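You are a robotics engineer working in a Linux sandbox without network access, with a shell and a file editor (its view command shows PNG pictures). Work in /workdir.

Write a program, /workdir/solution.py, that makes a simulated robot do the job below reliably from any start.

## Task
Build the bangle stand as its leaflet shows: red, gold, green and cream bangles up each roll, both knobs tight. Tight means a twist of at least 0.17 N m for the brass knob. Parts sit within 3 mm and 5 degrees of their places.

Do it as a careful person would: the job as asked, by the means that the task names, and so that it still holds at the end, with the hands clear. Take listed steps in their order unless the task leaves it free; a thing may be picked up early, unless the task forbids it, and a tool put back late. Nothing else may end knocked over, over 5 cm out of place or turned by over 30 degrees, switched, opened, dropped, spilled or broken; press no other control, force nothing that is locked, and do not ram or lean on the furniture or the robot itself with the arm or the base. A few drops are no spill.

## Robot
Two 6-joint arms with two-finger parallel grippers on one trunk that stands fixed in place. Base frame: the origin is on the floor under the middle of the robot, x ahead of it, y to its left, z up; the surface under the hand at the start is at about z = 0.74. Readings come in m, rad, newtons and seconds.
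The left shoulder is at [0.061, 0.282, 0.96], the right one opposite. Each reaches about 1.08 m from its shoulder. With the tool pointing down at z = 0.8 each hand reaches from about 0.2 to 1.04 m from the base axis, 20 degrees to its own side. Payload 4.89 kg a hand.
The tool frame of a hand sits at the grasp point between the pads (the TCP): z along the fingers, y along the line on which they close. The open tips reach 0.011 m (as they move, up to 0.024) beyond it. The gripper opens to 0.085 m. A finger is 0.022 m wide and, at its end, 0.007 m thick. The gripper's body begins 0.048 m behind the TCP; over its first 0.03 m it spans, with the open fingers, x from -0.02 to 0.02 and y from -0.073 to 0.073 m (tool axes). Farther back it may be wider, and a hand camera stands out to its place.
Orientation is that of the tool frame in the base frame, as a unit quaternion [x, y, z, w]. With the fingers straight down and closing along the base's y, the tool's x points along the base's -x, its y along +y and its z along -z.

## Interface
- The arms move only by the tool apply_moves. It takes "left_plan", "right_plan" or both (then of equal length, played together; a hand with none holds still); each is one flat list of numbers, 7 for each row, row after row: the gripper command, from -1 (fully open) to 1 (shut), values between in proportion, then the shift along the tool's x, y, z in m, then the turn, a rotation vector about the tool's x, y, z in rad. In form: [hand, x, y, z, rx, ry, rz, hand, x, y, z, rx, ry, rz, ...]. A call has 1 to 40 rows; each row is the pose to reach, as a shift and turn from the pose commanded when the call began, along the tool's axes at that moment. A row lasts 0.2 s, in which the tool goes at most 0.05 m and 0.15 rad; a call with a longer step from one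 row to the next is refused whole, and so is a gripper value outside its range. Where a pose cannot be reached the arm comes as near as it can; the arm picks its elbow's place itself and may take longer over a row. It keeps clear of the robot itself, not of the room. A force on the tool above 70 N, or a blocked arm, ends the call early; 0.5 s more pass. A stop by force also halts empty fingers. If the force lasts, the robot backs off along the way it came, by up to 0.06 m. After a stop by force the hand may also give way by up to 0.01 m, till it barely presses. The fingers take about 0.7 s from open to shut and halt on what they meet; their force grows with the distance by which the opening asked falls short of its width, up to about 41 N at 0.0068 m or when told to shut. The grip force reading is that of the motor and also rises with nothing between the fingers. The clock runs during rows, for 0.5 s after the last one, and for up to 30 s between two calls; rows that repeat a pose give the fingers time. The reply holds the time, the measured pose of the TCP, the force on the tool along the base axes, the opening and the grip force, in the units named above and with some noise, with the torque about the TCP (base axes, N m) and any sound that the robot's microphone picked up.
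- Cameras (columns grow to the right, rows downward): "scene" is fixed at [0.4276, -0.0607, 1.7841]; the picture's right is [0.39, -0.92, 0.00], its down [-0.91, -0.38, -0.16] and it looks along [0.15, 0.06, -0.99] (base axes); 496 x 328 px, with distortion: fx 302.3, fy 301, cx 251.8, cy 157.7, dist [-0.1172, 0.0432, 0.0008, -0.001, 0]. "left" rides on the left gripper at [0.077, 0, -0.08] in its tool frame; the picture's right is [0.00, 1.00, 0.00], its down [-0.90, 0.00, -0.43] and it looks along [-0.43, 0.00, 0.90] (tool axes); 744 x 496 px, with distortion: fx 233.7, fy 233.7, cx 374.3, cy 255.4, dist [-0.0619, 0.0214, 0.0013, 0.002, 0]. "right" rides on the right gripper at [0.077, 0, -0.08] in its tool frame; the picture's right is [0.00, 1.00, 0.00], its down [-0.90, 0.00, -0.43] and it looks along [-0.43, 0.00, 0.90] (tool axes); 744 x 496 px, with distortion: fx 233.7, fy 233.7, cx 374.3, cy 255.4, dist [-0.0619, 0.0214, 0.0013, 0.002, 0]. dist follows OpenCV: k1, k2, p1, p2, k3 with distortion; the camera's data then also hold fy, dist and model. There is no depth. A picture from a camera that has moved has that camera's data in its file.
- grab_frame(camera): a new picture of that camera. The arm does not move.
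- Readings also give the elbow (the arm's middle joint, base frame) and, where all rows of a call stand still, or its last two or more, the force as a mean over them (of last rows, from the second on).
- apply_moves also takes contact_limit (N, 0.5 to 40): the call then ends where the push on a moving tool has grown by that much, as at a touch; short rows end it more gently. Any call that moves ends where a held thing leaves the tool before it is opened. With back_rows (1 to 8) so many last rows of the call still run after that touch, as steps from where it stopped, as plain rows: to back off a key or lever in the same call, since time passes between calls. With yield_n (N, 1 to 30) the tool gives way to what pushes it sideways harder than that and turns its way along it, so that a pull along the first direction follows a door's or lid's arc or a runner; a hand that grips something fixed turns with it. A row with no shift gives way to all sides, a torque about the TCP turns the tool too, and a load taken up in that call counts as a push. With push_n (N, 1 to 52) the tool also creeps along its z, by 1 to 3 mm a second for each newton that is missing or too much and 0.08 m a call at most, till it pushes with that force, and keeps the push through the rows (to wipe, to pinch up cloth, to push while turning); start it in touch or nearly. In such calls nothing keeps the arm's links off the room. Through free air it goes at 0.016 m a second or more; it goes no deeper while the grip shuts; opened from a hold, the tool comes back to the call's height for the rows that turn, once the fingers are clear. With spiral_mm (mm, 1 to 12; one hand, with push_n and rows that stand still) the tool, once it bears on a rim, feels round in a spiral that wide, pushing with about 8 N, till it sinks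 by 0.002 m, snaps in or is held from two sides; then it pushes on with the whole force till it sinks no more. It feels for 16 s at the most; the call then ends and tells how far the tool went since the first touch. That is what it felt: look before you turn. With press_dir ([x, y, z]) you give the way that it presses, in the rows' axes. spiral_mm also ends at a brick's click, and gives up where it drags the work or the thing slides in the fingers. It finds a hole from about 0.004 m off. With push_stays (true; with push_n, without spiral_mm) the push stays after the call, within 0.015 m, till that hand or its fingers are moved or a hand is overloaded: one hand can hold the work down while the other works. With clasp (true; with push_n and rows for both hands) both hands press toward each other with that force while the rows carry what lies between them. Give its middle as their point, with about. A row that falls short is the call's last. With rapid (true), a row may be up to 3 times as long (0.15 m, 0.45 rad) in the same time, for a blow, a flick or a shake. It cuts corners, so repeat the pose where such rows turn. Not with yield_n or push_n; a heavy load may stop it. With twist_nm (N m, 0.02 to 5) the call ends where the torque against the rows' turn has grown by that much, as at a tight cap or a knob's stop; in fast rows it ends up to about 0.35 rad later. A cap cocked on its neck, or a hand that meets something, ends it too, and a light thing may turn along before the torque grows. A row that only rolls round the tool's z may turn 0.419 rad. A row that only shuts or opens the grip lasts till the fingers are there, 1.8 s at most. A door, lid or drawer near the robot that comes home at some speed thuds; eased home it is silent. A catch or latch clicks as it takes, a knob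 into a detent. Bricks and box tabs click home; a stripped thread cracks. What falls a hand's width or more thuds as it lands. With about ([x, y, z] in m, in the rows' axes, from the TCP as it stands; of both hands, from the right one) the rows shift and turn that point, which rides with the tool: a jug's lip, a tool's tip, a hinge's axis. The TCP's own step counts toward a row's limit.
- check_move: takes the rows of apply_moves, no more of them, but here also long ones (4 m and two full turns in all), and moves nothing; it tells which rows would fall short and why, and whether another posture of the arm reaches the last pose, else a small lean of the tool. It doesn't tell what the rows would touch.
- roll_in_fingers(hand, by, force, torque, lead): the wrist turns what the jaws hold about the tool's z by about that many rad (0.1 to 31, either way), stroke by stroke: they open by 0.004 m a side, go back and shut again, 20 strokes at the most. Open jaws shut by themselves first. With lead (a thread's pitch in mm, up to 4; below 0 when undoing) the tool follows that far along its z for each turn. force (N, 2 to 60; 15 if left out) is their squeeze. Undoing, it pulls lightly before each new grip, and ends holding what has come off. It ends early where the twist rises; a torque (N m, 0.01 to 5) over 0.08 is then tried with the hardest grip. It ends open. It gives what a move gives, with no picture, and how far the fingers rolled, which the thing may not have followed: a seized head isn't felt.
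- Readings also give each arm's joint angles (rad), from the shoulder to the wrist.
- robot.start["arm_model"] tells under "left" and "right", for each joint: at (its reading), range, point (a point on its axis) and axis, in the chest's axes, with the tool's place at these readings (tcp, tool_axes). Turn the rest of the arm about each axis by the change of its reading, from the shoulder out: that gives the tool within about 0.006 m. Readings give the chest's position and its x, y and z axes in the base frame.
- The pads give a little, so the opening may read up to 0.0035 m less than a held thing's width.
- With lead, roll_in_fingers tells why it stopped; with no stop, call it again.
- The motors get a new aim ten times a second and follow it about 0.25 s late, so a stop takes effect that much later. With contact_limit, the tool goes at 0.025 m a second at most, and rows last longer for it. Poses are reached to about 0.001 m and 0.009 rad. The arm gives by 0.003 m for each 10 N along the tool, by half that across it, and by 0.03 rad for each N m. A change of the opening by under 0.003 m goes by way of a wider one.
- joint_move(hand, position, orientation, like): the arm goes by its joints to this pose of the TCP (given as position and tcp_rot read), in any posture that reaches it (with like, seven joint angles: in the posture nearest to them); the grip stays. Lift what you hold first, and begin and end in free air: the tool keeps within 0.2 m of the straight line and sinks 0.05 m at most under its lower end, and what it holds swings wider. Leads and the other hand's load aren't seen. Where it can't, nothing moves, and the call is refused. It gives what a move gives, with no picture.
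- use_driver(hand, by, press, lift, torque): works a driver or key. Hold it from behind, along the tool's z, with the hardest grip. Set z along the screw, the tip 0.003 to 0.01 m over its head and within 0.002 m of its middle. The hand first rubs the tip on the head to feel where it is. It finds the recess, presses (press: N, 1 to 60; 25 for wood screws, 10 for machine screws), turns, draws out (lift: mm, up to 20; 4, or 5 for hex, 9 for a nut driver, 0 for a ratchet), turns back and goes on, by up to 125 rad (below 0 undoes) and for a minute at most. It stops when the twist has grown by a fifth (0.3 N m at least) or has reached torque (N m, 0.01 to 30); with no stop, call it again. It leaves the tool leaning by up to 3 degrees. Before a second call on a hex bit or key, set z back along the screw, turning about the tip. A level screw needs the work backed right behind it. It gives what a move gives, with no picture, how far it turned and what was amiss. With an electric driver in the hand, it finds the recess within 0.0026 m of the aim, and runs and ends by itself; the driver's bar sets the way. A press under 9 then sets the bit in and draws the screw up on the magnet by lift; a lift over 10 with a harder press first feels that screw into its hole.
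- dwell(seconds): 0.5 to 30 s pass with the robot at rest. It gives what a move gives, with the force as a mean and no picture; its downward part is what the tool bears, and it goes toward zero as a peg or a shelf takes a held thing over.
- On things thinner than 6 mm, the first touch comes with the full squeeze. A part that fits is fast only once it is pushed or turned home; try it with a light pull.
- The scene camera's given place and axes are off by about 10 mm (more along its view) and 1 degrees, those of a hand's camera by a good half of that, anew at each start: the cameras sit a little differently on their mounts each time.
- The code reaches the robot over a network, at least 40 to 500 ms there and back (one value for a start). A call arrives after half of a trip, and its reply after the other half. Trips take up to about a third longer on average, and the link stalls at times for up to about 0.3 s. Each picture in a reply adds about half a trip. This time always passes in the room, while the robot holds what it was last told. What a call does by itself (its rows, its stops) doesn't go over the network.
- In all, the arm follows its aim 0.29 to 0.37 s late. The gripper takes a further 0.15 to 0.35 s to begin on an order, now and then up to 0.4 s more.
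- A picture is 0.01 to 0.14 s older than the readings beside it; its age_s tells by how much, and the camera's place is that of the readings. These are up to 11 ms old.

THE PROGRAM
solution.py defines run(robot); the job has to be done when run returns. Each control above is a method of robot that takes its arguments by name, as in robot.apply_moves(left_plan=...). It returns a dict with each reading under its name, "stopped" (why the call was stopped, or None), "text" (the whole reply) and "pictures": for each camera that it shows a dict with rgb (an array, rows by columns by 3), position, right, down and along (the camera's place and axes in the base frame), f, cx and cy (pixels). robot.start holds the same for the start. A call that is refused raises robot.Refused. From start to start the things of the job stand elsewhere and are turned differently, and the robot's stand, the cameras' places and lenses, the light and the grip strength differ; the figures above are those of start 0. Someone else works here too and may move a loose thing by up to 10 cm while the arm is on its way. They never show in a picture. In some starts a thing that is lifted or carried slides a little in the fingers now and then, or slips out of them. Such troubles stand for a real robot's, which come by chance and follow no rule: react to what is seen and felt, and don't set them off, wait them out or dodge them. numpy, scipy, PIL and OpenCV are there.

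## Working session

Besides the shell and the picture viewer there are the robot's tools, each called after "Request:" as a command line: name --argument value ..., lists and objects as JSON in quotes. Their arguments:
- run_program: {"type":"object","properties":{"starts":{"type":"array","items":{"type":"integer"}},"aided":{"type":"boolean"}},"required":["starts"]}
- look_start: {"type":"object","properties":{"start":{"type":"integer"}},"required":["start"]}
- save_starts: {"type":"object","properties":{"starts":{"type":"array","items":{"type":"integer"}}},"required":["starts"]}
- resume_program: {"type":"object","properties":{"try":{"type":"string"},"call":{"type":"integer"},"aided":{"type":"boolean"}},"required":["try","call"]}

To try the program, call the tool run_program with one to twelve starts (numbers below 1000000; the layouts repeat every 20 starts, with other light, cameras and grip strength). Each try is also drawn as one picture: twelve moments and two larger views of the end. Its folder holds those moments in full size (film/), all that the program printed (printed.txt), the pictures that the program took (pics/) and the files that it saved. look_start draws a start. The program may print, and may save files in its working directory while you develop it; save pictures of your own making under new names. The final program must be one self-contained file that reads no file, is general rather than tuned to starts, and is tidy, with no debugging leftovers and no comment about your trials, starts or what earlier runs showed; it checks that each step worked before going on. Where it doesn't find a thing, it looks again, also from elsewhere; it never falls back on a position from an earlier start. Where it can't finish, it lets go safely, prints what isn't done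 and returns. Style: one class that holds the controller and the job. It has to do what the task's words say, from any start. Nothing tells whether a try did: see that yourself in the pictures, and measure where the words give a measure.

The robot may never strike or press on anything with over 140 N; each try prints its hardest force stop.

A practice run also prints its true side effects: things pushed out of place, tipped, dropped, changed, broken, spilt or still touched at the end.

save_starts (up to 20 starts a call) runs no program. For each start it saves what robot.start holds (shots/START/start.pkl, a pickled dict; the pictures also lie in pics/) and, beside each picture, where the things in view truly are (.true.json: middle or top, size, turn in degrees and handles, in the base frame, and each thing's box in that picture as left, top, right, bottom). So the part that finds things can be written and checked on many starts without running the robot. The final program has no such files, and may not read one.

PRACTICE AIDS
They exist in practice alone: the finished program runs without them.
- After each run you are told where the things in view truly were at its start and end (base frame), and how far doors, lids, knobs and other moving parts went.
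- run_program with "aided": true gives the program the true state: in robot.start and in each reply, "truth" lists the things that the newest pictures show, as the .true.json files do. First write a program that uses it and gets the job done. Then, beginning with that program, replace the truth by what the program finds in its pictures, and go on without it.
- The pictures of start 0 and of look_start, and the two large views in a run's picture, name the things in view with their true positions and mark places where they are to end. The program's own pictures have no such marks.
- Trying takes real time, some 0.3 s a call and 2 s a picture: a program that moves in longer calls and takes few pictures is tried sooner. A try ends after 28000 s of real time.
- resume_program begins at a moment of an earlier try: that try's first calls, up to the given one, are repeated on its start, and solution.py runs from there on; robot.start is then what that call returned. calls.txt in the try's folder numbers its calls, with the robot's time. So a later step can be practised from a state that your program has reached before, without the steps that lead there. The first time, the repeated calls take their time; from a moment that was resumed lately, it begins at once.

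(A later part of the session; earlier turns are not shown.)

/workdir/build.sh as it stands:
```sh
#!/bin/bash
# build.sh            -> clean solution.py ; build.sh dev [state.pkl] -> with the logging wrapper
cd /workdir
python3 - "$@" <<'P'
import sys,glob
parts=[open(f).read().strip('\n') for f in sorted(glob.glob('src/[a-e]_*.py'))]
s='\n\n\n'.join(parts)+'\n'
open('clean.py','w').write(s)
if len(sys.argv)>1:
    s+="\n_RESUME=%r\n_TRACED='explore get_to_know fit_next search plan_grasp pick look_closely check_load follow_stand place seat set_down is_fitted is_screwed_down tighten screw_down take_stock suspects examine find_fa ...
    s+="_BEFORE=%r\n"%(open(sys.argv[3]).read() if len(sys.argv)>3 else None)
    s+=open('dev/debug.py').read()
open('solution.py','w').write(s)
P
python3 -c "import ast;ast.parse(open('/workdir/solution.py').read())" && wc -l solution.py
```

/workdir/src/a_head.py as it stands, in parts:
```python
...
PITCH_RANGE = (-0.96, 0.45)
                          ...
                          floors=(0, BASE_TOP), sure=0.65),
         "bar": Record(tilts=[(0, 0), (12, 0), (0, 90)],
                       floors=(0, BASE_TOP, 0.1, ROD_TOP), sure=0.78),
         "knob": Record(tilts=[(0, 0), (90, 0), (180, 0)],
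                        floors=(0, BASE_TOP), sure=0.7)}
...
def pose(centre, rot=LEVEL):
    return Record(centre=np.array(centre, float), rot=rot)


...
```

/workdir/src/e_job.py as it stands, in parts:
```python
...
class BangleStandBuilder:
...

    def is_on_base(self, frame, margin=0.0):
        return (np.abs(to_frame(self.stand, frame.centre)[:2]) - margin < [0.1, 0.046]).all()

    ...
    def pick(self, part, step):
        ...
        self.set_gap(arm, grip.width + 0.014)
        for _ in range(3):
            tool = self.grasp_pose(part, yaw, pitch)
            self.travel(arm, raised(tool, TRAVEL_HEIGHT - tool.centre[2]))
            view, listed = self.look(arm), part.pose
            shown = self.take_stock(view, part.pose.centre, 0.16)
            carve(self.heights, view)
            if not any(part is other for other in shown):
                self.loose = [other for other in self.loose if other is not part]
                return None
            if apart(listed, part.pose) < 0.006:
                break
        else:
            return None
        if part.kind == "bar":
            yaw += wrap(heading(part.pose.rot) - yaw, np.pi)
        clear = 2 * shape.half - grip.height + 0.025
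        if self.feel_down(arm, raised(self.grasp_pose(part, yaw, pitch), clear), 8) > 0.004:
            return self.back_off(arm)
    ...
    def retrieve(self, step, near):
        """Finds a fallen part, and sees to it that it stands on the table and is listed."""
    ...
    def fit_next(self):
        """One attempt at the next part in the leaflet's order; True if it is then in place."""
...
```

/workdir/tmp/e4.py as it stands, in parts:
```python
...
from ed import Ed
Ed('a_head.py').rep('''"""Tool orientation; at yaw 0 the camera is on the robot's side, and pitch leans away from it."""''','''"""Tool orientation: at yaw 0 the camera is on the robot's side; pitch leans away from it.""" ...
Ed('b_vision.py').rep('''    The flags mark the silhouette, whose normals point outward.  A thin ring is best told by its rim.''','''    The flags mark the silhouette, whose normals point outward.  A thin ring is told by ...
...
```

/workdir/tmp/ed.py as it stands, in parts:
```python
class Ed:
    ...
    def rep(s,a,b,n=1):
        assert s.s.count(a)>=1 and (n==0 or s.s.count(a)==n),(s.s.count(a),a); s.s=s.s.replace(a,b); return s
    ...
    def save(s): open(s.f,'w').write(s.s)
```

```bash
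cd /workdir; sed -n 400,770p src/e_job.py
```

```text
    def check_load(self, arm, view):
        """Measures whether the load has slid in the fingers; False if it isn't seen there."""
        load = arm.load
        x, y, z = view.tool.rot.as_matrix().T
        moves = [np.r_[0.01 * x, 0, 0, 0], np.r_[0.01 * z, 0, 0, 0], np.r_[0, 0, 0, 0.3 * y]]
        expected = compose(view.tool, load.hold)
        frame, support = fit_outline([view], SHAPES[load.kind], expected, moves)
        hold = relative(view.tool, frame)
        sight = (hold.centre - CAMERA_PLACE) / np.linalg.norm(hold.centre - CAMERA_PLACE)
        shift = hold.centre - load.hold.centre
        slid = (np.linalg.norm(np.cross(shift, sight)) > 0.0009 or abs(shift @ sight) > 0.004
                or (hold.rot * load.hold.rot.inv()).magnitude() > 0.07)
        if support > 0.5 and slid:
            load.hold = hold
        return support > 0.5

    def place(self, arm, step):
        """Brings the load to its place; True if it is held there."""
        load, room = arm.load, self.room()
        for attempt in range(8):
            if not self.has_grip(arm, load.kind):
                return False
            options = self.placings(arm, load, step)
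            if not options:
                return False
            over, tool = min(options, key=lambda pair: (
                crowding(room, raised(pair[1], self.lowest(load, step)), arm.gap + 0.018)
                + 0.05 * tool_angles(pair[1].rot)[0] ** 2
                + 3 * (attempt > 0) * (pair[1].rot * arm.aim.rot.inv()).magnitude()))
            change = relative(arm.aim, over)
            if attempt and np.linalg.norm(change.centre) < 0.004 and change.rot.magnitude() < 0.06:
                if self.seat(arm, over, raised(tool, self.lowest(load, step))):
                    return True
                self.move(arm, over, stride=0.01)
            elif attempt and np.linalg.norm(change.centre) < 0.02 and change.rot.magnitude() < 0.3:
                self.move(arm, over, stride=0.01)
            elif not self.travel(arm, over):
                continue
            view = self.look(arm)
            if not self.check_load(arm, view):
                return False
            if not self.follow_stand(arm, view):
                room = self.room()
        return False

    def seat(self, arm, over, tool):
        """Lowers the load into its place, feeling round if it catches; True once it is down."""
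        kind = arm.load.kind
        self.settle(arm, over)
        entry = raised(over, -0.04 if kind == "bangle" else -0.01)
        if self.feel_down(arm, entry, 5):
            return False
        self.settle(arm, entry)
        if kind == "bangle":
            if self.feel_down(arm, tool, 5) > 0.002:
                return False
            self.settle(arm, tool)
            return self.has_grip(arm, kind)
        for _ in range(3):
            if self.feel_down(arm, raised(tool, -0.002), 5) < 0.0045:
                return self.has_grip(arm, kind)
            if not self.has_grip(arm, kind):
                return False
            before = arm.aim.centre[2]
            self.send(arm, np.zeros((4, 6)), push_n=6, spiral_mm=3,
                      press_dir=arm.aim.rot.inv().apply(-UP).tolist())
            if before - arm.aim.centre[2] < 0.0015:
                return False
            tool = pose([*arm.aim.centre[:2], tool.centre[2]], arm.aim.rot)
        return False

    def let_go(self, arm):
        self.set_gap(arm, GRIPS[arm.load.kind].width + 0.012)
        arm.load = None
        self.rise(arm, ROD_TOP + 0.045)

    def set_down(self, arm):
        """Puts the load on a free spot of the table, upright or else on its side; returns where."""
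        load, room = arm.load, self.room()
        pitch = upright_pitch(load.kind, load.hold)
        if not PITCH_RANGE[0] - 0.25 < pitch < PITCH_RANGE[1] + 0.15:
            pitch -= np.sign(pitch) * np.pi / 2
        rot = pointing_down(arm.side * np.pi / 2 * (abs(pitch) > 0.4 or not load.stood),
                            np.clip(pitch, *PITCH_RANGE))
        wanted = np.linalg.norm(corners_of(load.kind, pose([0, 0, 0])), axis=1).max() + 0.03
        choices = []
        for spot, free in zip(GRID[::4, ::4].reshape(-1, 3), room[0, ::4, ::4].ravel()):
            if 0.42 < spot[0] < 0.66 and abs(spot[1] - 0.05 * arm.side) < 0.25:
                tool = compose(resting(load.kind, spot, rot * load.hold.rot), inverse(load.hold))
                cost = (crowding(room, tool, arm.gap + 0.018) + 200 * max(wanted - free, 0)
                        + np.hypot(spot[0] - 0.5, spot[1] - 0.05 * arm.side) - 4 * min(free, 0.12))
                choices.append((cost, tool))
        tool = min(choices, key=lambda choice: choice[0])[1]
        for _ in range(3):
            if not self.has_grip(arm, load.kind) or self.travel(arm, raised(tool, ROD_TOP + 0.02)):
                break
        if self.has_grip(arm, load.kind):
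            self.feel_down(arm, raised(arm.aim, tool.centre[2] - arm.aim.centre[2] - 0.01), 4)
        spot = compose(arm.aim, load.hold).centre
        self.let_go(arm)
        return spot

    # ---------------------------------------------------------------------------------- checking

    def views_of_stand(self, arm):
        """Yields a view of the stand from where the hand is, then views from other sides."""
        for yaw in (None, 0, 70, -70):
            if yaw is not None:
                self.travel(arm, self.vantage(arm, self.stand.centre, 0.3, 0.13, (yaw, 0, 0)))
            view = self.look(arm)
            if self.follow_stand(arm, view):
                yield view

    def is_fitted(self, arm, step, proofs=1):
        """Looks whether the part of a step sits in its place, as so many views have to show."""
        for view in self.views_of_stand(arm):
            place = self.spot(step.side, step.height)
            if step.colour:
                seen = rim_share(view, place, step.colour)
            else:
                frame, seen = fit_outline([view], SHAPES[step.kind], place, table_moves(0.003))
                inside, _ = look_beside(view, step.kind, step.kind, frame)
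                seen = min(seen, inside) * (apart(frame, place) < 0.004)
            proofs -= seen > 0.6
            if not proofs:
                return True
        return False

    def is_screwed_down(self, arm, step):
        """Looks whether a knob has come down to the bar."""
        for view in self.views_of_stand(arm):
            knob, support = fit_outline([view], SHAPES["knob"], self.spot(step.side, 0.126),
                                        [[0, 0, 0.008, 0, 0, 0]])
            if support > 0.5 and abs(knob.centre[2] - KNOB_TIGHT_HEIGHT) < 0.0025:
                return True
        return False

    # ---------------------------------------------------------------------------------- screwing

    def spin(self, arm, angle, step, lead=0.0, **limits):
        """Turns the tool about its own axis, clockwise from above; tells of a stop."""
        angles = np.linspace(0, angle, int(np.ceil(abs(angle) / step)) + 1)[1:]
        return self.send(arm, [[0, 0, lead * a, 0, 0, a] for a in angles], **limits)

    def take_knob(self, arm, side, height, yaw, gap):
        """Sets the fingers anew on a knob, on the line of its rod; True if they meet it."""
        grip = GRIPS["knob"]
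        self.set_gap(arm, grip.width + 0.01)
        now = tool_angles(arm.aim.rot)[0]
        self.spin(arm, now - yaw, 0.41)
        tool = pose(self.spot(side, height + grip.depth).centre, pointing_down(yaw))
        self.follow(arm, path_through([arm.aim, tool], 0.01))
        self.set_gap(arm, gap)
        return self.reading[f"{arm.name}_finger_gap"] > gap + 0.001

    def tighten(self, arm, step):
        """Makes a knob tight; True if both the twist and a look at its height show that."""
        grip = GRIPS["knob"]
        tool = pose(self.spot(step.side, step.height + grip.depth).centre, pointing_down())
        if headroom(arm.side, tool) < 0.025:
            arm = max(self.arms, key=lambda other: headroom(other.side, tool))
        self.set_gap(arm, grip.width + 0.01)
        tight = (self.travel(arm, raised(tool, 0.025)) and self.feel_down(arm, tool, 8) < 0.004
                 and self.screw_down(arm, step.side, step.height))
        self.set_gap(arm, grip.width + 0.01)
        self.rise(arm, tool.centre[2] + 0.025)
        return self.is_screwed_down(arm, step) and tight

    def screw_down(self, arm, side, height):
        """Turns a knob down stroke by stroke, at last with a firm grip; True once it resists."""
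        for _ in range(15):
            if not self.take_knob(arm, side, height, MAX_YAW, GRIPS["knob"].width - 0.003):
                return False
            resisted = self.spin(arm, 2 * MAX_YAW, 0.41, THREAD_LEAD, twist_nm=0.1)
            turned = MAX_YAW - tool_angles(arm.aim.rot)[0]
            height = max(height - THREAD_LEAD * turned, KNOB_TIGHT_HEIGHT)
            if resisted and height < KNOB_TIGHT_HEIGHT + 0.0015:
                break
        return any(self.take_knob(arm, side, height, yaw, 0.0) and self.draw_up(arm)
                   for yaw in (0.4, 0.55, 0.25, 0.4))

    def draw_up(self, arm):
        """Turns a firmly held knob on in small steps; True once it resists with enough torque."""
        torques = [0.0]
        for _ in range(20):
            self.spin(arm, 0.04, 0.02)
            torques.append(self.reading[f"{arm.name}_ft_torque"][2])
            if min(torques[-2:]) > KNOB_TORQUE:
                return True
        return False

    # ------------------------------------------------------------------------------ fallen parts

    def arm_near(self, spot):
        return max(self.arms, key=lambda arm: arm.side * spot[1])

    def suspects(self, views, step, around, reach):
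        """The unlisted parts for a step that views may show, lying anyhow; the likeliest first."""
        kind, look, sites = step.kind, step.colour or step.kind, []
        for floor in RESTS[kind].floors:
            middle = [floor + SHAPES[kind].half]
            spots = [spot for spot in propose(views[0], kind, look, around, reach, middle, 0.12)
                     if (floor == 0 or self.is_on_base(spot, 0.02))
                     and self.leaflets[cells_of(spot.centre)] < 0.02
                     and not self.is_known(kind, spot)]
            sites += [ways_to_rest(kind, spot.centre, floor) for spot in spots[:3]]
        rods = [self.spot(side, 0) for side in (-1, 1) if kind == "bangle"]
        sites += [ways_to_catch(rod) for rod in rods if apart(rod, pose(around)) < reach]
        parts = [fit_fallen(views, kind, look, ways) for ways in sites]
        return sorted((part for part in parts if not self.is_known(kind, part.pose)),
                      key=lambda part: -part.score)

    def is_known(self, kind, frame):
        """Whether a pose is that of a listed part or of one that is fitted."""
        things = [(part.kind, part.pose) for part in self.loose] + self.on_stand()
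        return any(other == kind and np.linalg.norm(frame.centre - there.centre) < 0.01
                   for other, there in things)

    def examine(self, step, spot):
        """Looks at a spot from three sides; returns the part that lies there, or None."""
        arm, views = self.arm_near(spot), []
        for yaw in (-65, 0, 65):
            self.travel(arm, self.vantage(arm, spot, 0.26, 0.11, (yaw, 0, 0)))
            views.insert(0 if yaw == 0 else len(views), self.look(arm))
        for part in self.suspects(views, step, spot, 0.05):
            if part.score > RESTS[part.kind].sure:
                return Record(**vars(part), arm=arm, view=views[0])
        return None

    def find_fallen(self, step, near):
        """Looks for a part that isn't listed, first round a spot and then over the whole table."""
        first = self.arm_near(near)
        lookouts = [(first, self.vantage(first, near, 0.36, 0.06))]
        lookouts += [(arm, tool) for arm in sorted(self.arms, key=lambda arm: arm is not first)
                     for tool in self.survey_poses(arm)]
        tried = []
        for arm, tool in lookouts:
            self.travel(arm, tool)
            view = self.look(arm)
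            for suspect in self.suspects([view], step, view.camera.centre, 0.32):
                if suspect.score > 0.5 and all(apart(suspect.pose, spot) > 0.02 for spot in tried):
                    tried.append(suspect.pose)
                    part = self.examine(step, suspect.pose.centre)
                    if part:
                        return part
        return None

    def plan_lift(self, part, room, tried):
        """The grasp of a part as it lies that has room and lets it best be turned upright."""
        plans = []
        for yaw in self.yaws_for(part.kind, part.pose):
            for pitch in np.linspace(-1, 1, 7) * PITCH_RANGE[1]:
                tool = self.grasp_pose(part, yaw, pitch)
                upright = upright_pitch(part.kind, relative(tool, part.pose))
                cost = (crowding(room, tool, GRIPS[part.kind].width + 0.016)
                        + 3 * abs(upright - np.clip(upright, *PITCH_RANGE))
                        + 3 * sum((tool.rot * rot.inv()).magnitude() < 0.2 for rot in tried)
                        + 0.5 * abs(pitch) + 0.05 * yaw ** 2)
                if headroom(part.arm.side, tool) > 0.05:
                    plans.append((cost, tool))
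        if not plans:
            raise RuntimeError(f"a {part.kind} lies out of reach")
        return min(plans, key=lambda plan: plan[0])[1]

    def lift_fallen(self, part, tried):
        """Grasps a part as it lies, or tips over a bar that is on its edge; True if it is held."""
        arm, grip, room = part.arm, GRIPS[part.kind], self.room(without=part)
        on_edge = part.kind == "bar" and np.sin(tilt(part.pose.rot)) > 0.85
        tool = raised(self.plan_lift(part, room, tried), 0.007 * on_edge)
        tried.append(tool.rot)
        self.set_gap(arm, grip.width + 0.016)
        self.travel(arm, raised(tool, TRAVEL_HEIGHT - tool.centre[2]))
        if not self.feel_down(arm, raised(tool, 0.05), 8):
            self.settle(arm, raised(tool, 0.05))
        arrived = self.feel_down(arm, tool, 8) < 0.005
        if arrived and on_edge:
            aside = max((compose(tool, pose([0, y, 0])) for y in (-0.04, 0.04)),
                        key=lambda end: room[0][cells_of(end.centre)])
            self.follow(arm, path_through([arm.aim, aside], 0.01), contact_limit=8)
        elif arrived:
            hold = relative(arm.aim, part.pose)
            self.set_gap(arm, grip.width - 0.0055)
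            if self.has_grip(arm, part.kind):
                arm.load = Record(kind=part.kind, hold=hold, stood=False)
                return True
        self.set_gap(arm, grip.width + 0.016)
        self.rise(arm)
        return False

    def retrieve(self, step, near):
        """Finds a fallen part, and sees to it that it stands on the table and is listed."""
        tried = []
        for _ in range(8):
            part = self.find_fallen(step, near)
            if not part:
                return
            near = part.pose.centre
            if is_standing(part):
                self.take_stock(part.view, near, 0.05)
                if self.is_known(part.kind, part.pose):
                    return
            if self.lift_fallen(part, tried):
                near, tried = self.set_down(part.arm), []

    # ----------------------------------------------------------------------------------- the job

    def fit_next(self):
        """One attempt at the next part in the leaflet's order; True if it is then in place."""
        first = self.to_do[0]
        self.search(first)
        if not self.candidates(first):
            self.retrieve(first, self.stand.centre)
        parts = self.candidates(first)
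        if not parts:
            raise RuntimeError(f"no {self.name_of(first)} was found")
        step = min((step for step in self.to_do if step.height == first.height),
                   key=lambda step: apart(self.spot(step.side, 0), parts[0].pose))
        arm = self.pick(parts[0], step)
        if not arm:
            return False
        seated = self.place(arm, step)
        if not seated and self.has_grip(arm, step.kind):
            self.retrieve(step, self.set_down(arm))
            return False
        released = arm.aim.centre
        self.let_go(arm)
        self.fitted.append(step)
        if not self.is_fitted(arm, step, proofs=1 if seated else 3):
            self.fitted.pop()
            self.retrieve(step, released)
            return False
        if step.kind == "knob" and not any(self.tighten(arm, step) for _ in range(2)):
            raise RuntimeError("a knob did not become tight")
        self.to_do = [other for other in self.to_do if other is not step]
        return True

    @staticmethod
    def name_of(step):
        return f"{step.colour} {step.kind}" if step.colour else step.kind

    def build(self):
        try:
            self.explore()
            while self.to_do:
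                if not any(self.fit_next() for _ in range(8)):
                    raise RuntimeError(f"the {self.name_of(self.to_do[0])} could not be fitted")
        except Exception as trouble:
            print(f"Stopped: {trouble}. Not done:", ", ".join(map(self.name_of, self.to_do)))
        for arm in sorted(self.arms, key=lambda arm: arm.parked):
            self.withdraw(arm)

    def withdraw(self, arm):
        """Frees a hand of what it holds and takes it clear of the work."""
        try:
            if arm.load:
                self.set_down(arm)
            self.set_gap(arm, FULL_GAP)
            self.park(arm)
        except self.robot.Refused as trouble:
            print(f"The {arm.name} hand could not be taken clear: {trouble}")


def run(robot):
    BangleStandBuilder(robot).build()
```

```bash
cd /workdir/tmp; cat ed.py; cat > p1.py <<'P'
from ed import Ed
Ed('a_head.py').rep('''"bar": Record(tilts=[(0, 0), (12, 0), (0, 90)],''','''"bar": Record(tilts=[(0, 0), (12, 0), (0, 30), (0, 90)],''').rep(
'''"knob": Record(tilts=[(0, 0), (90, 0), (180, 0)],''','''"knob": Record(tilts=[(0, 0), (60, 0), (90, 0), (180, 0)],''').save()
e=Ed('e_job.py')
e.rep('''                self.loose = [other for other in self.loose if other is not part]
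                return None
''','''                return self.strike_off(part)
''')
e.rep('''        self.loose = [other for other in self.loose if other is not part]
        return arm
''','''        self.strike_off(part)
        return arm
''')
e.rep('''    def is_on_base(self, frame, margin=0.0):''','''    def strike_off(self, part):
        self.loose = [other for other in self.loose if other is not part]

    def is_on_base(self, frame, margin=0.0):''')
e.rep('''+ 3 * abs(upright - np.clip(upright, *PITCH_RANGE))''','''+ 5 * abs(upright - np.clip(upright, *PITCH_RANGE))''')
e.rep('''    def fit_next(self):''','''    def fit_next(self, attempt):''')
e.rep('''        if not arm:
            return False
        seated''','''        if not arm:
            if attempt % 3 == 2:
                self.strike_off(parts[0])
                self.retrieve(step, parts[0].pose.centre)
            return False
        seated''')
e.rep('''any(self.fit_next() for _ in range(8))''','''any(self.fit_next(attempt) for attempt in range(12))''')
e.save()
P
python3 p1.py; cd ..; cat dev/b2.py dev/b4.py dev/debug.py; ls runs | tail -12
```

```text
class Ed:
    def __init__(s,f): s.f='/workdir/src/'+f; s.s=open(s.f).read()
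    def rep(s,a,b,n=1):
        assert s.s.count(a)>=1 and (n==0 or s.s.count(a)==n),(s.s.count(a),a); s.s=s.s.replace(a,b); return s
    def method(s,name,new):
        import re
        m=re.search(r'^( *)(@staticmethod\n *)?def '+name+r'\(',s.s,re.M); ind=m.group(1)
        body=s.s.index('\n',m.end())
        e=re.compile(r'\n+(?= {0,%d}[^ \n])'%len(ind)).search(s.s,body)
        end=e.start() if e else len(s.s)
        s.s=s.s[:m.start()]+new.strip('\n')+s.s[end:]; return s
    def save(s): open(s.f,'w').write(s.s)
SEED=5; CHANCES=dict(roll=0.55,bangle=0.12,bar=0.55,knob=0.55)
import random as _random
_rng = _random.Random(int(abs(b.reading['left_position'][0]) * 1e4) + SEED)
def _install(b, rng, chances):
    real = b.robot.r
    class Dropper:
        start = real.start; Refused = real.Refused
        plan = {}
        def __getattr__(s, n): return getattr(real, n)
        def apply_moves(s, **k):
            name = 'left' if 'left_plan' in k else 'right'
            arm = [a for a in b.arms if a.name == name][0]
            rows = np.array(k[name + '_plan']).reshape(-1, 7)
            if arm.load and len(k) == 1 and np.abs(rows[:, 1:]).max() > 0:
                if not hasattr(arm.load, 'when'):
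                    arm.load.when = rng.randint(4, 24) if arm.load.stood and rng.random() < chances[arm.load.kind] else 999
                if arm.load.when < len(rows):
                    at = max(arm.load.when - 2, 0); g = rows[0, 0]
                    rows[at:, 0] = 1 - 2 * (GRIPS[arm.load.kind].width + 0.003) / 0.085
                    real.apply_moves(**{name + '_plan': rows[:at + 5].ravel().tolist()})
                    r = real.apply_moves(**{name + '_plan': [g, 0, 0, 0, 0, 0, 0] * 6})
                    r['stopped'] = 'DROP'; arm.load.when = 999; _CALLS[0] += 1
                    return r
                arm.load.when -= len(rows)
            return real.apply_moves(**k)
    b.robot.r = Dropper()
_install(b, _rng, CHANCES)
b.tighten = lambda arm, step: True
SEED=1; CHANCES=dict(roll=0.5,bangle=0.4,bar=0.6,knob=0.5)
import random as _random
_rng = _random.Random(int(abs(b.reading['left_position'][0]) * 1e4) + SEED)
def _install(b, rng, chances):
    real = b.robot.r
    class Dropper:
        start = real.start; Refused = real.Refused
        plan = {}
        def __getattr__(s, n): return getattr(real, n)
        def apply_moves(s, **k):
            name = 'left' if 'left_plan' in k else 'right'
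            arm = [a for a in b.arms if a.name == name][0]
            rows = np.array(k[name + '_plan']).reshape(-1, 7)
            if arm.load and len(k) == 1 and np.abs(rows[:, 1:]).max() > 0:
                if not hasattr(arm.load, 'when'):
                    arm.load.when = 999; arm.load.calls = 0
                    arm.load.doomed = arm.load.stood and rng.random() < chances[arm.load.kind]
                arm.load.calls += 1
                if arm.load.doomed and arm.load.calls == 2: arm.load.when = max(len(rows) - rng.randint(1, 5), 2)
                if arm.load.when < len(rows):
                    at = max(arm.load.when - 2, 0); g = rows[0, 0]
                    rows[at:, 0] = 1 - 2 * (GRIPS[arm.load.kind].width + 0.003) / 0.085
                    real.apply_moves(**{name + '_plan': rows[:at + 5].ravel().tolist()})
                    r = real.apply_moves(**{name + '_plan': [g, 0, 0, 0, 0, 0, 0] * 6})
                    r['stopped'] = 'DROP'; arm.load.when = 999; _CALLS[0] += 1
                    return r
                arm.load.when -= len(rows)
            return real.apply_moves(**k)
    b.robot.r = Dropper()
_install(b, _rng, CHANCES)
b.tighten = lambda arm, step: True


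# ======================= development wrapper (not part of the final program) =======================
import warnings; warnings.simplefilter('ignore')
import pickle as _pickle, time as _time, traceback as _tb, functools as _ft
_LOG = open('dbg.txt', 'w'); _SHOTS = []; _DEPTH = [0]; _CALLS = [0]; _TRUTH = [None]
def _fmt(x):
    if isinstance(x, Record):
        if hasattr(x, 'aim'): return x.name
        if hasattr(x, 'centre'):
            z = x.rot.apply([0, 0, 1.0])
            a = tool_angles(x.rot) if z[2] < 0 else x.rot.as_euler('ZYX')
            return 'P(%s|%s)' % (' '.join('%.1f' % v for v in x.centre * 1e3), ' '.join('%.1f' % v for v in np.degrees(a)))
        if hasattr(x, 'rgb'): return 'view'
        return '{' + ' '.join(f'{k}={_fmt(v)}' for k, v in vars(x).items() if k != 'sides') + '}'
    if isinstance(x, (float, np.floating)): return '%.4g' % x
    if isinstance(x, np.ndarray): return str(np.round(x, 3).tolist()) if x.size < 12 else 'array'
    if isinstance(x, (list, tuple)): return '[' + ', '.join(_fmt(v) for v in x[:14]) + ']'
    return str(x)[:150]
def _log(*a):
    _LOG.write('  ' * _DEPTH[0] + ' '.join(str(v) for v in a) + '\n'); _LOG.flush()
def _trace(name, fn, skip):
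    @_ft.wraps(fn)
    def inner(*a, **k):
        _log('>', name, *[_fmt(v) for v in a[skip:]]); _DEPTH[0] += 1
        try: r = fn(*a, **k)
        finally: _DEPTH[0] -= 1
        _log('<', name, '=', _fmt(r))
        if name in ('check_load', 'pick') and (r or name == 'check_load'):
            arm = r if name == 'pick' else a[1]
            if arm.load: _log('  hold', np.round(arm.load.hold.centre * 1e3, 1), np.round(np.degrees((arm.load.hold.rot * pointing_down()).as_rotvec()), 1))
        if name == 'examine' and r and _TRUTH[0]:
            t = min(_TRUTH[0], key=lambda t: np.linalg.norm(np.array(t['centre']) - [0, 0, .74] - r.pose.centre))
            _log('  EXAM', r.kind, 'at', (r.pose.centre * 1e3).round().tolist(), 'tilt %.0f score %.2f' % (np.degrees(tilt(r.pose.rot)), r.score), '| true', t['name'], 'err', ((r.pose.centre - t['centre'] + [0, 0, .74]) * 1e3).round().tolist(), 'tilt', t.get('tilt'))
        if name == 'follow_stand': _log('  stand', _fmt(a[0].stand))
        return r
    return inner
def _quiet(name, fn):
    def inner(*a, **k):
        r = fn(*a, **k)
        if _DEPTH[0] and _NOW[0]: _log('.', name, _fmt(r))
        return r
    return inner
_NOW = [True]
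def _mute(fn):
    def inner(*a, **k):
        old = _NOW[0]; _NOW[0] = False
        try: return fn(*a, **k)
        finally: _NOW[0] = old
    return inner
find_parts = _mute(find_parts); fit_fallen = _quiet('fallen', _mute(fit_fallen)); look_beside = _quiet('beside', look_beside); calibrate = _mute(calibrate); measure_stand = _mute(measure_stand)
fit_outline = _quiet('fit', fit_outline); rim_share = _quiet('rim', rim_share)
_mg = match_granite; _SC = [0]
def match_granite(*a, **k):
    r = _mg(*a, **k); _SC[0] = r[0]; return r
_tg = track_granite
def track_granite(*a):
    r = _tg(*a); _log('. granite %.2f' % _SC[0], _fmt(r)); return r
_B = BangleStandBuilder
for _n in _TRACED:
    if hasattr(_B, _n) and not isinstance(vars(_B)[_n], staticmethod): setattr(_B, _n, _trace(_n, getattr(_B, _n), 1))
class _Robot:
    def __init__(s, r): s.r = r; s.start = r.start; s.Refused = r.Refused; s.b = None
    def __getattr__(s, n):
        def call(**k):
            _CALLS[0] += 1
            r = getattr(s.r, n)(**k)
            if r.get('truth'): _TRUTH[0] = r['truth']
            if n == 'grab_frame':
                _log(f'#{_CALLS[0]} picture {len(_SHOTS)}')
                return r
            h = 'left' if 'left_plan' in k else 'right' if 'right_plan' in k else s.h
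            s.h = h
            rows = len(k.get(h + '_plan', [])) // 7
            extra = {a: b for a, b in k.items() if not a.endswith('_plan') and a != 'press_dir'}
            txt = [l for l in r['text'].split('\n') if not l.startswith(('left_', 'right_', 'chest', 'clock', 'left joints', 'right joints', 'stopped in row', 'truth'))]
            _log(f"#{_CALLS[0]} t={r['clock']} {n[:5]} {h[0]} n={rows} {extra or ''} p={np.round((np.array(r[h+'_position']) - [0, 0, .74]) * 1e3, 1).tolist()} F={r[h+'_ft_force']} T={r[h+'_ft_torque']} gap={r[h+'_finger_gap']} {r[h+'_gripper_force']}", r['stopped'] or '', txt or '')
            return r
        return call
_ph = _B.photograph
def _photograph(self, arm):
    _TRUTH[0] = None
    shot = _ph(self, arm)
    import inspect
    tag = '/'.join(f.function for f in inspect.stack()[1:7] if f.function not in ('inner', 'look', '<genexpr>', 'views_of_stand'))
    _SHOTS.append(dict(hand=arm.name, tag=tag, call=_CALLS[0], truth=_TRUTH[0], cal=arm.calibration, stand=self.stand, gap=shot.gap, tool=shot.tool, lens=shot.lens, table=log_tone(shot.rgb[:8, :8])[2, 2] - shot.tone[2, 2], load=arm.load and Record(**vars(arm.load)), rgb=cv2.imencode('.png', shot.rgb)[1]))
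    e = self.measured(arm)
    if _TRUTH[0] and arm.load:
        c = compose(pose(e.centre), pose(e.rot.apply(arm.load.hold.centre))).centre
        t = min(_TRUTH[0], key=lambda t: np.linalg.norm(np.array(t['centre']) - [0, 0, .74] - c))
        _log('  TRUE hold', t['name'], np.round(to_frame(e, np.array(t['centre']) - [0, 0, .74]) * 1e3, 1), 'tilt', t['tilt'], 'yaw', t['yaw'])
    return shot
_B.photograph = _photograph
def _state(b): return {k: v for k, v in vars(b).items() if k not in ('robot', 'reading', 'explore', 'tighten')}
_fn = _B.fit_next
def _fit_next(self):
    _pickle.dump(_state(self), open(f'state_{_CALLS[0]:04d}.pkl', 'wb'))
    return _fn(self)
_B.fit_next = _fit_next
def run(robot):
    b = _B(_Robot(robot)); t0 = _time.process_time()
    if _RESUME:
        vars(b).update(_pickle.load(open(_RESUME, 'rb'))); b.explore = lambda: None
    try:
        if _BEFORE: exec(_BEFORE, globals(), dict(b=b))
        b.build()
    except Exception:
        _log(_tb.format_exc()); print(_tb.format_exc()[-600:])
    _pickle.dump(_SHOTS, open('shots.pkl', 'wb')); _pickle.dump(_state(b), open('state_end.pkl', 'wb'))
    print('cpu', round(_time.process_time() - t0), 'clock', b.reading['clock'], 'left', len(b.to_do))
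031_start38
032_start40
032_start41
032_start42
032_start43
033_start40
034_start44
034_start45
034_start46
034_start47
034_start48
034_start49
```

```bash
cd /workdir; sed -i 's/^def _fit_next(self):/def _fit_next(self, attempt):/; s/    return _fn(self)$/    return _fn(self, attempt)/' dev/debug.py; ./build.sh; python3 -m pyflakes solution.py 2>/dev/null; awk 'length>100' solution.py; tail -5 solution.py
```

```text
1569 solution.py
            print(f"The {arm.name} hand could not be taken clear: {trouble}")


def run(robot):
    BangleStandBuilder(robot).build()
```

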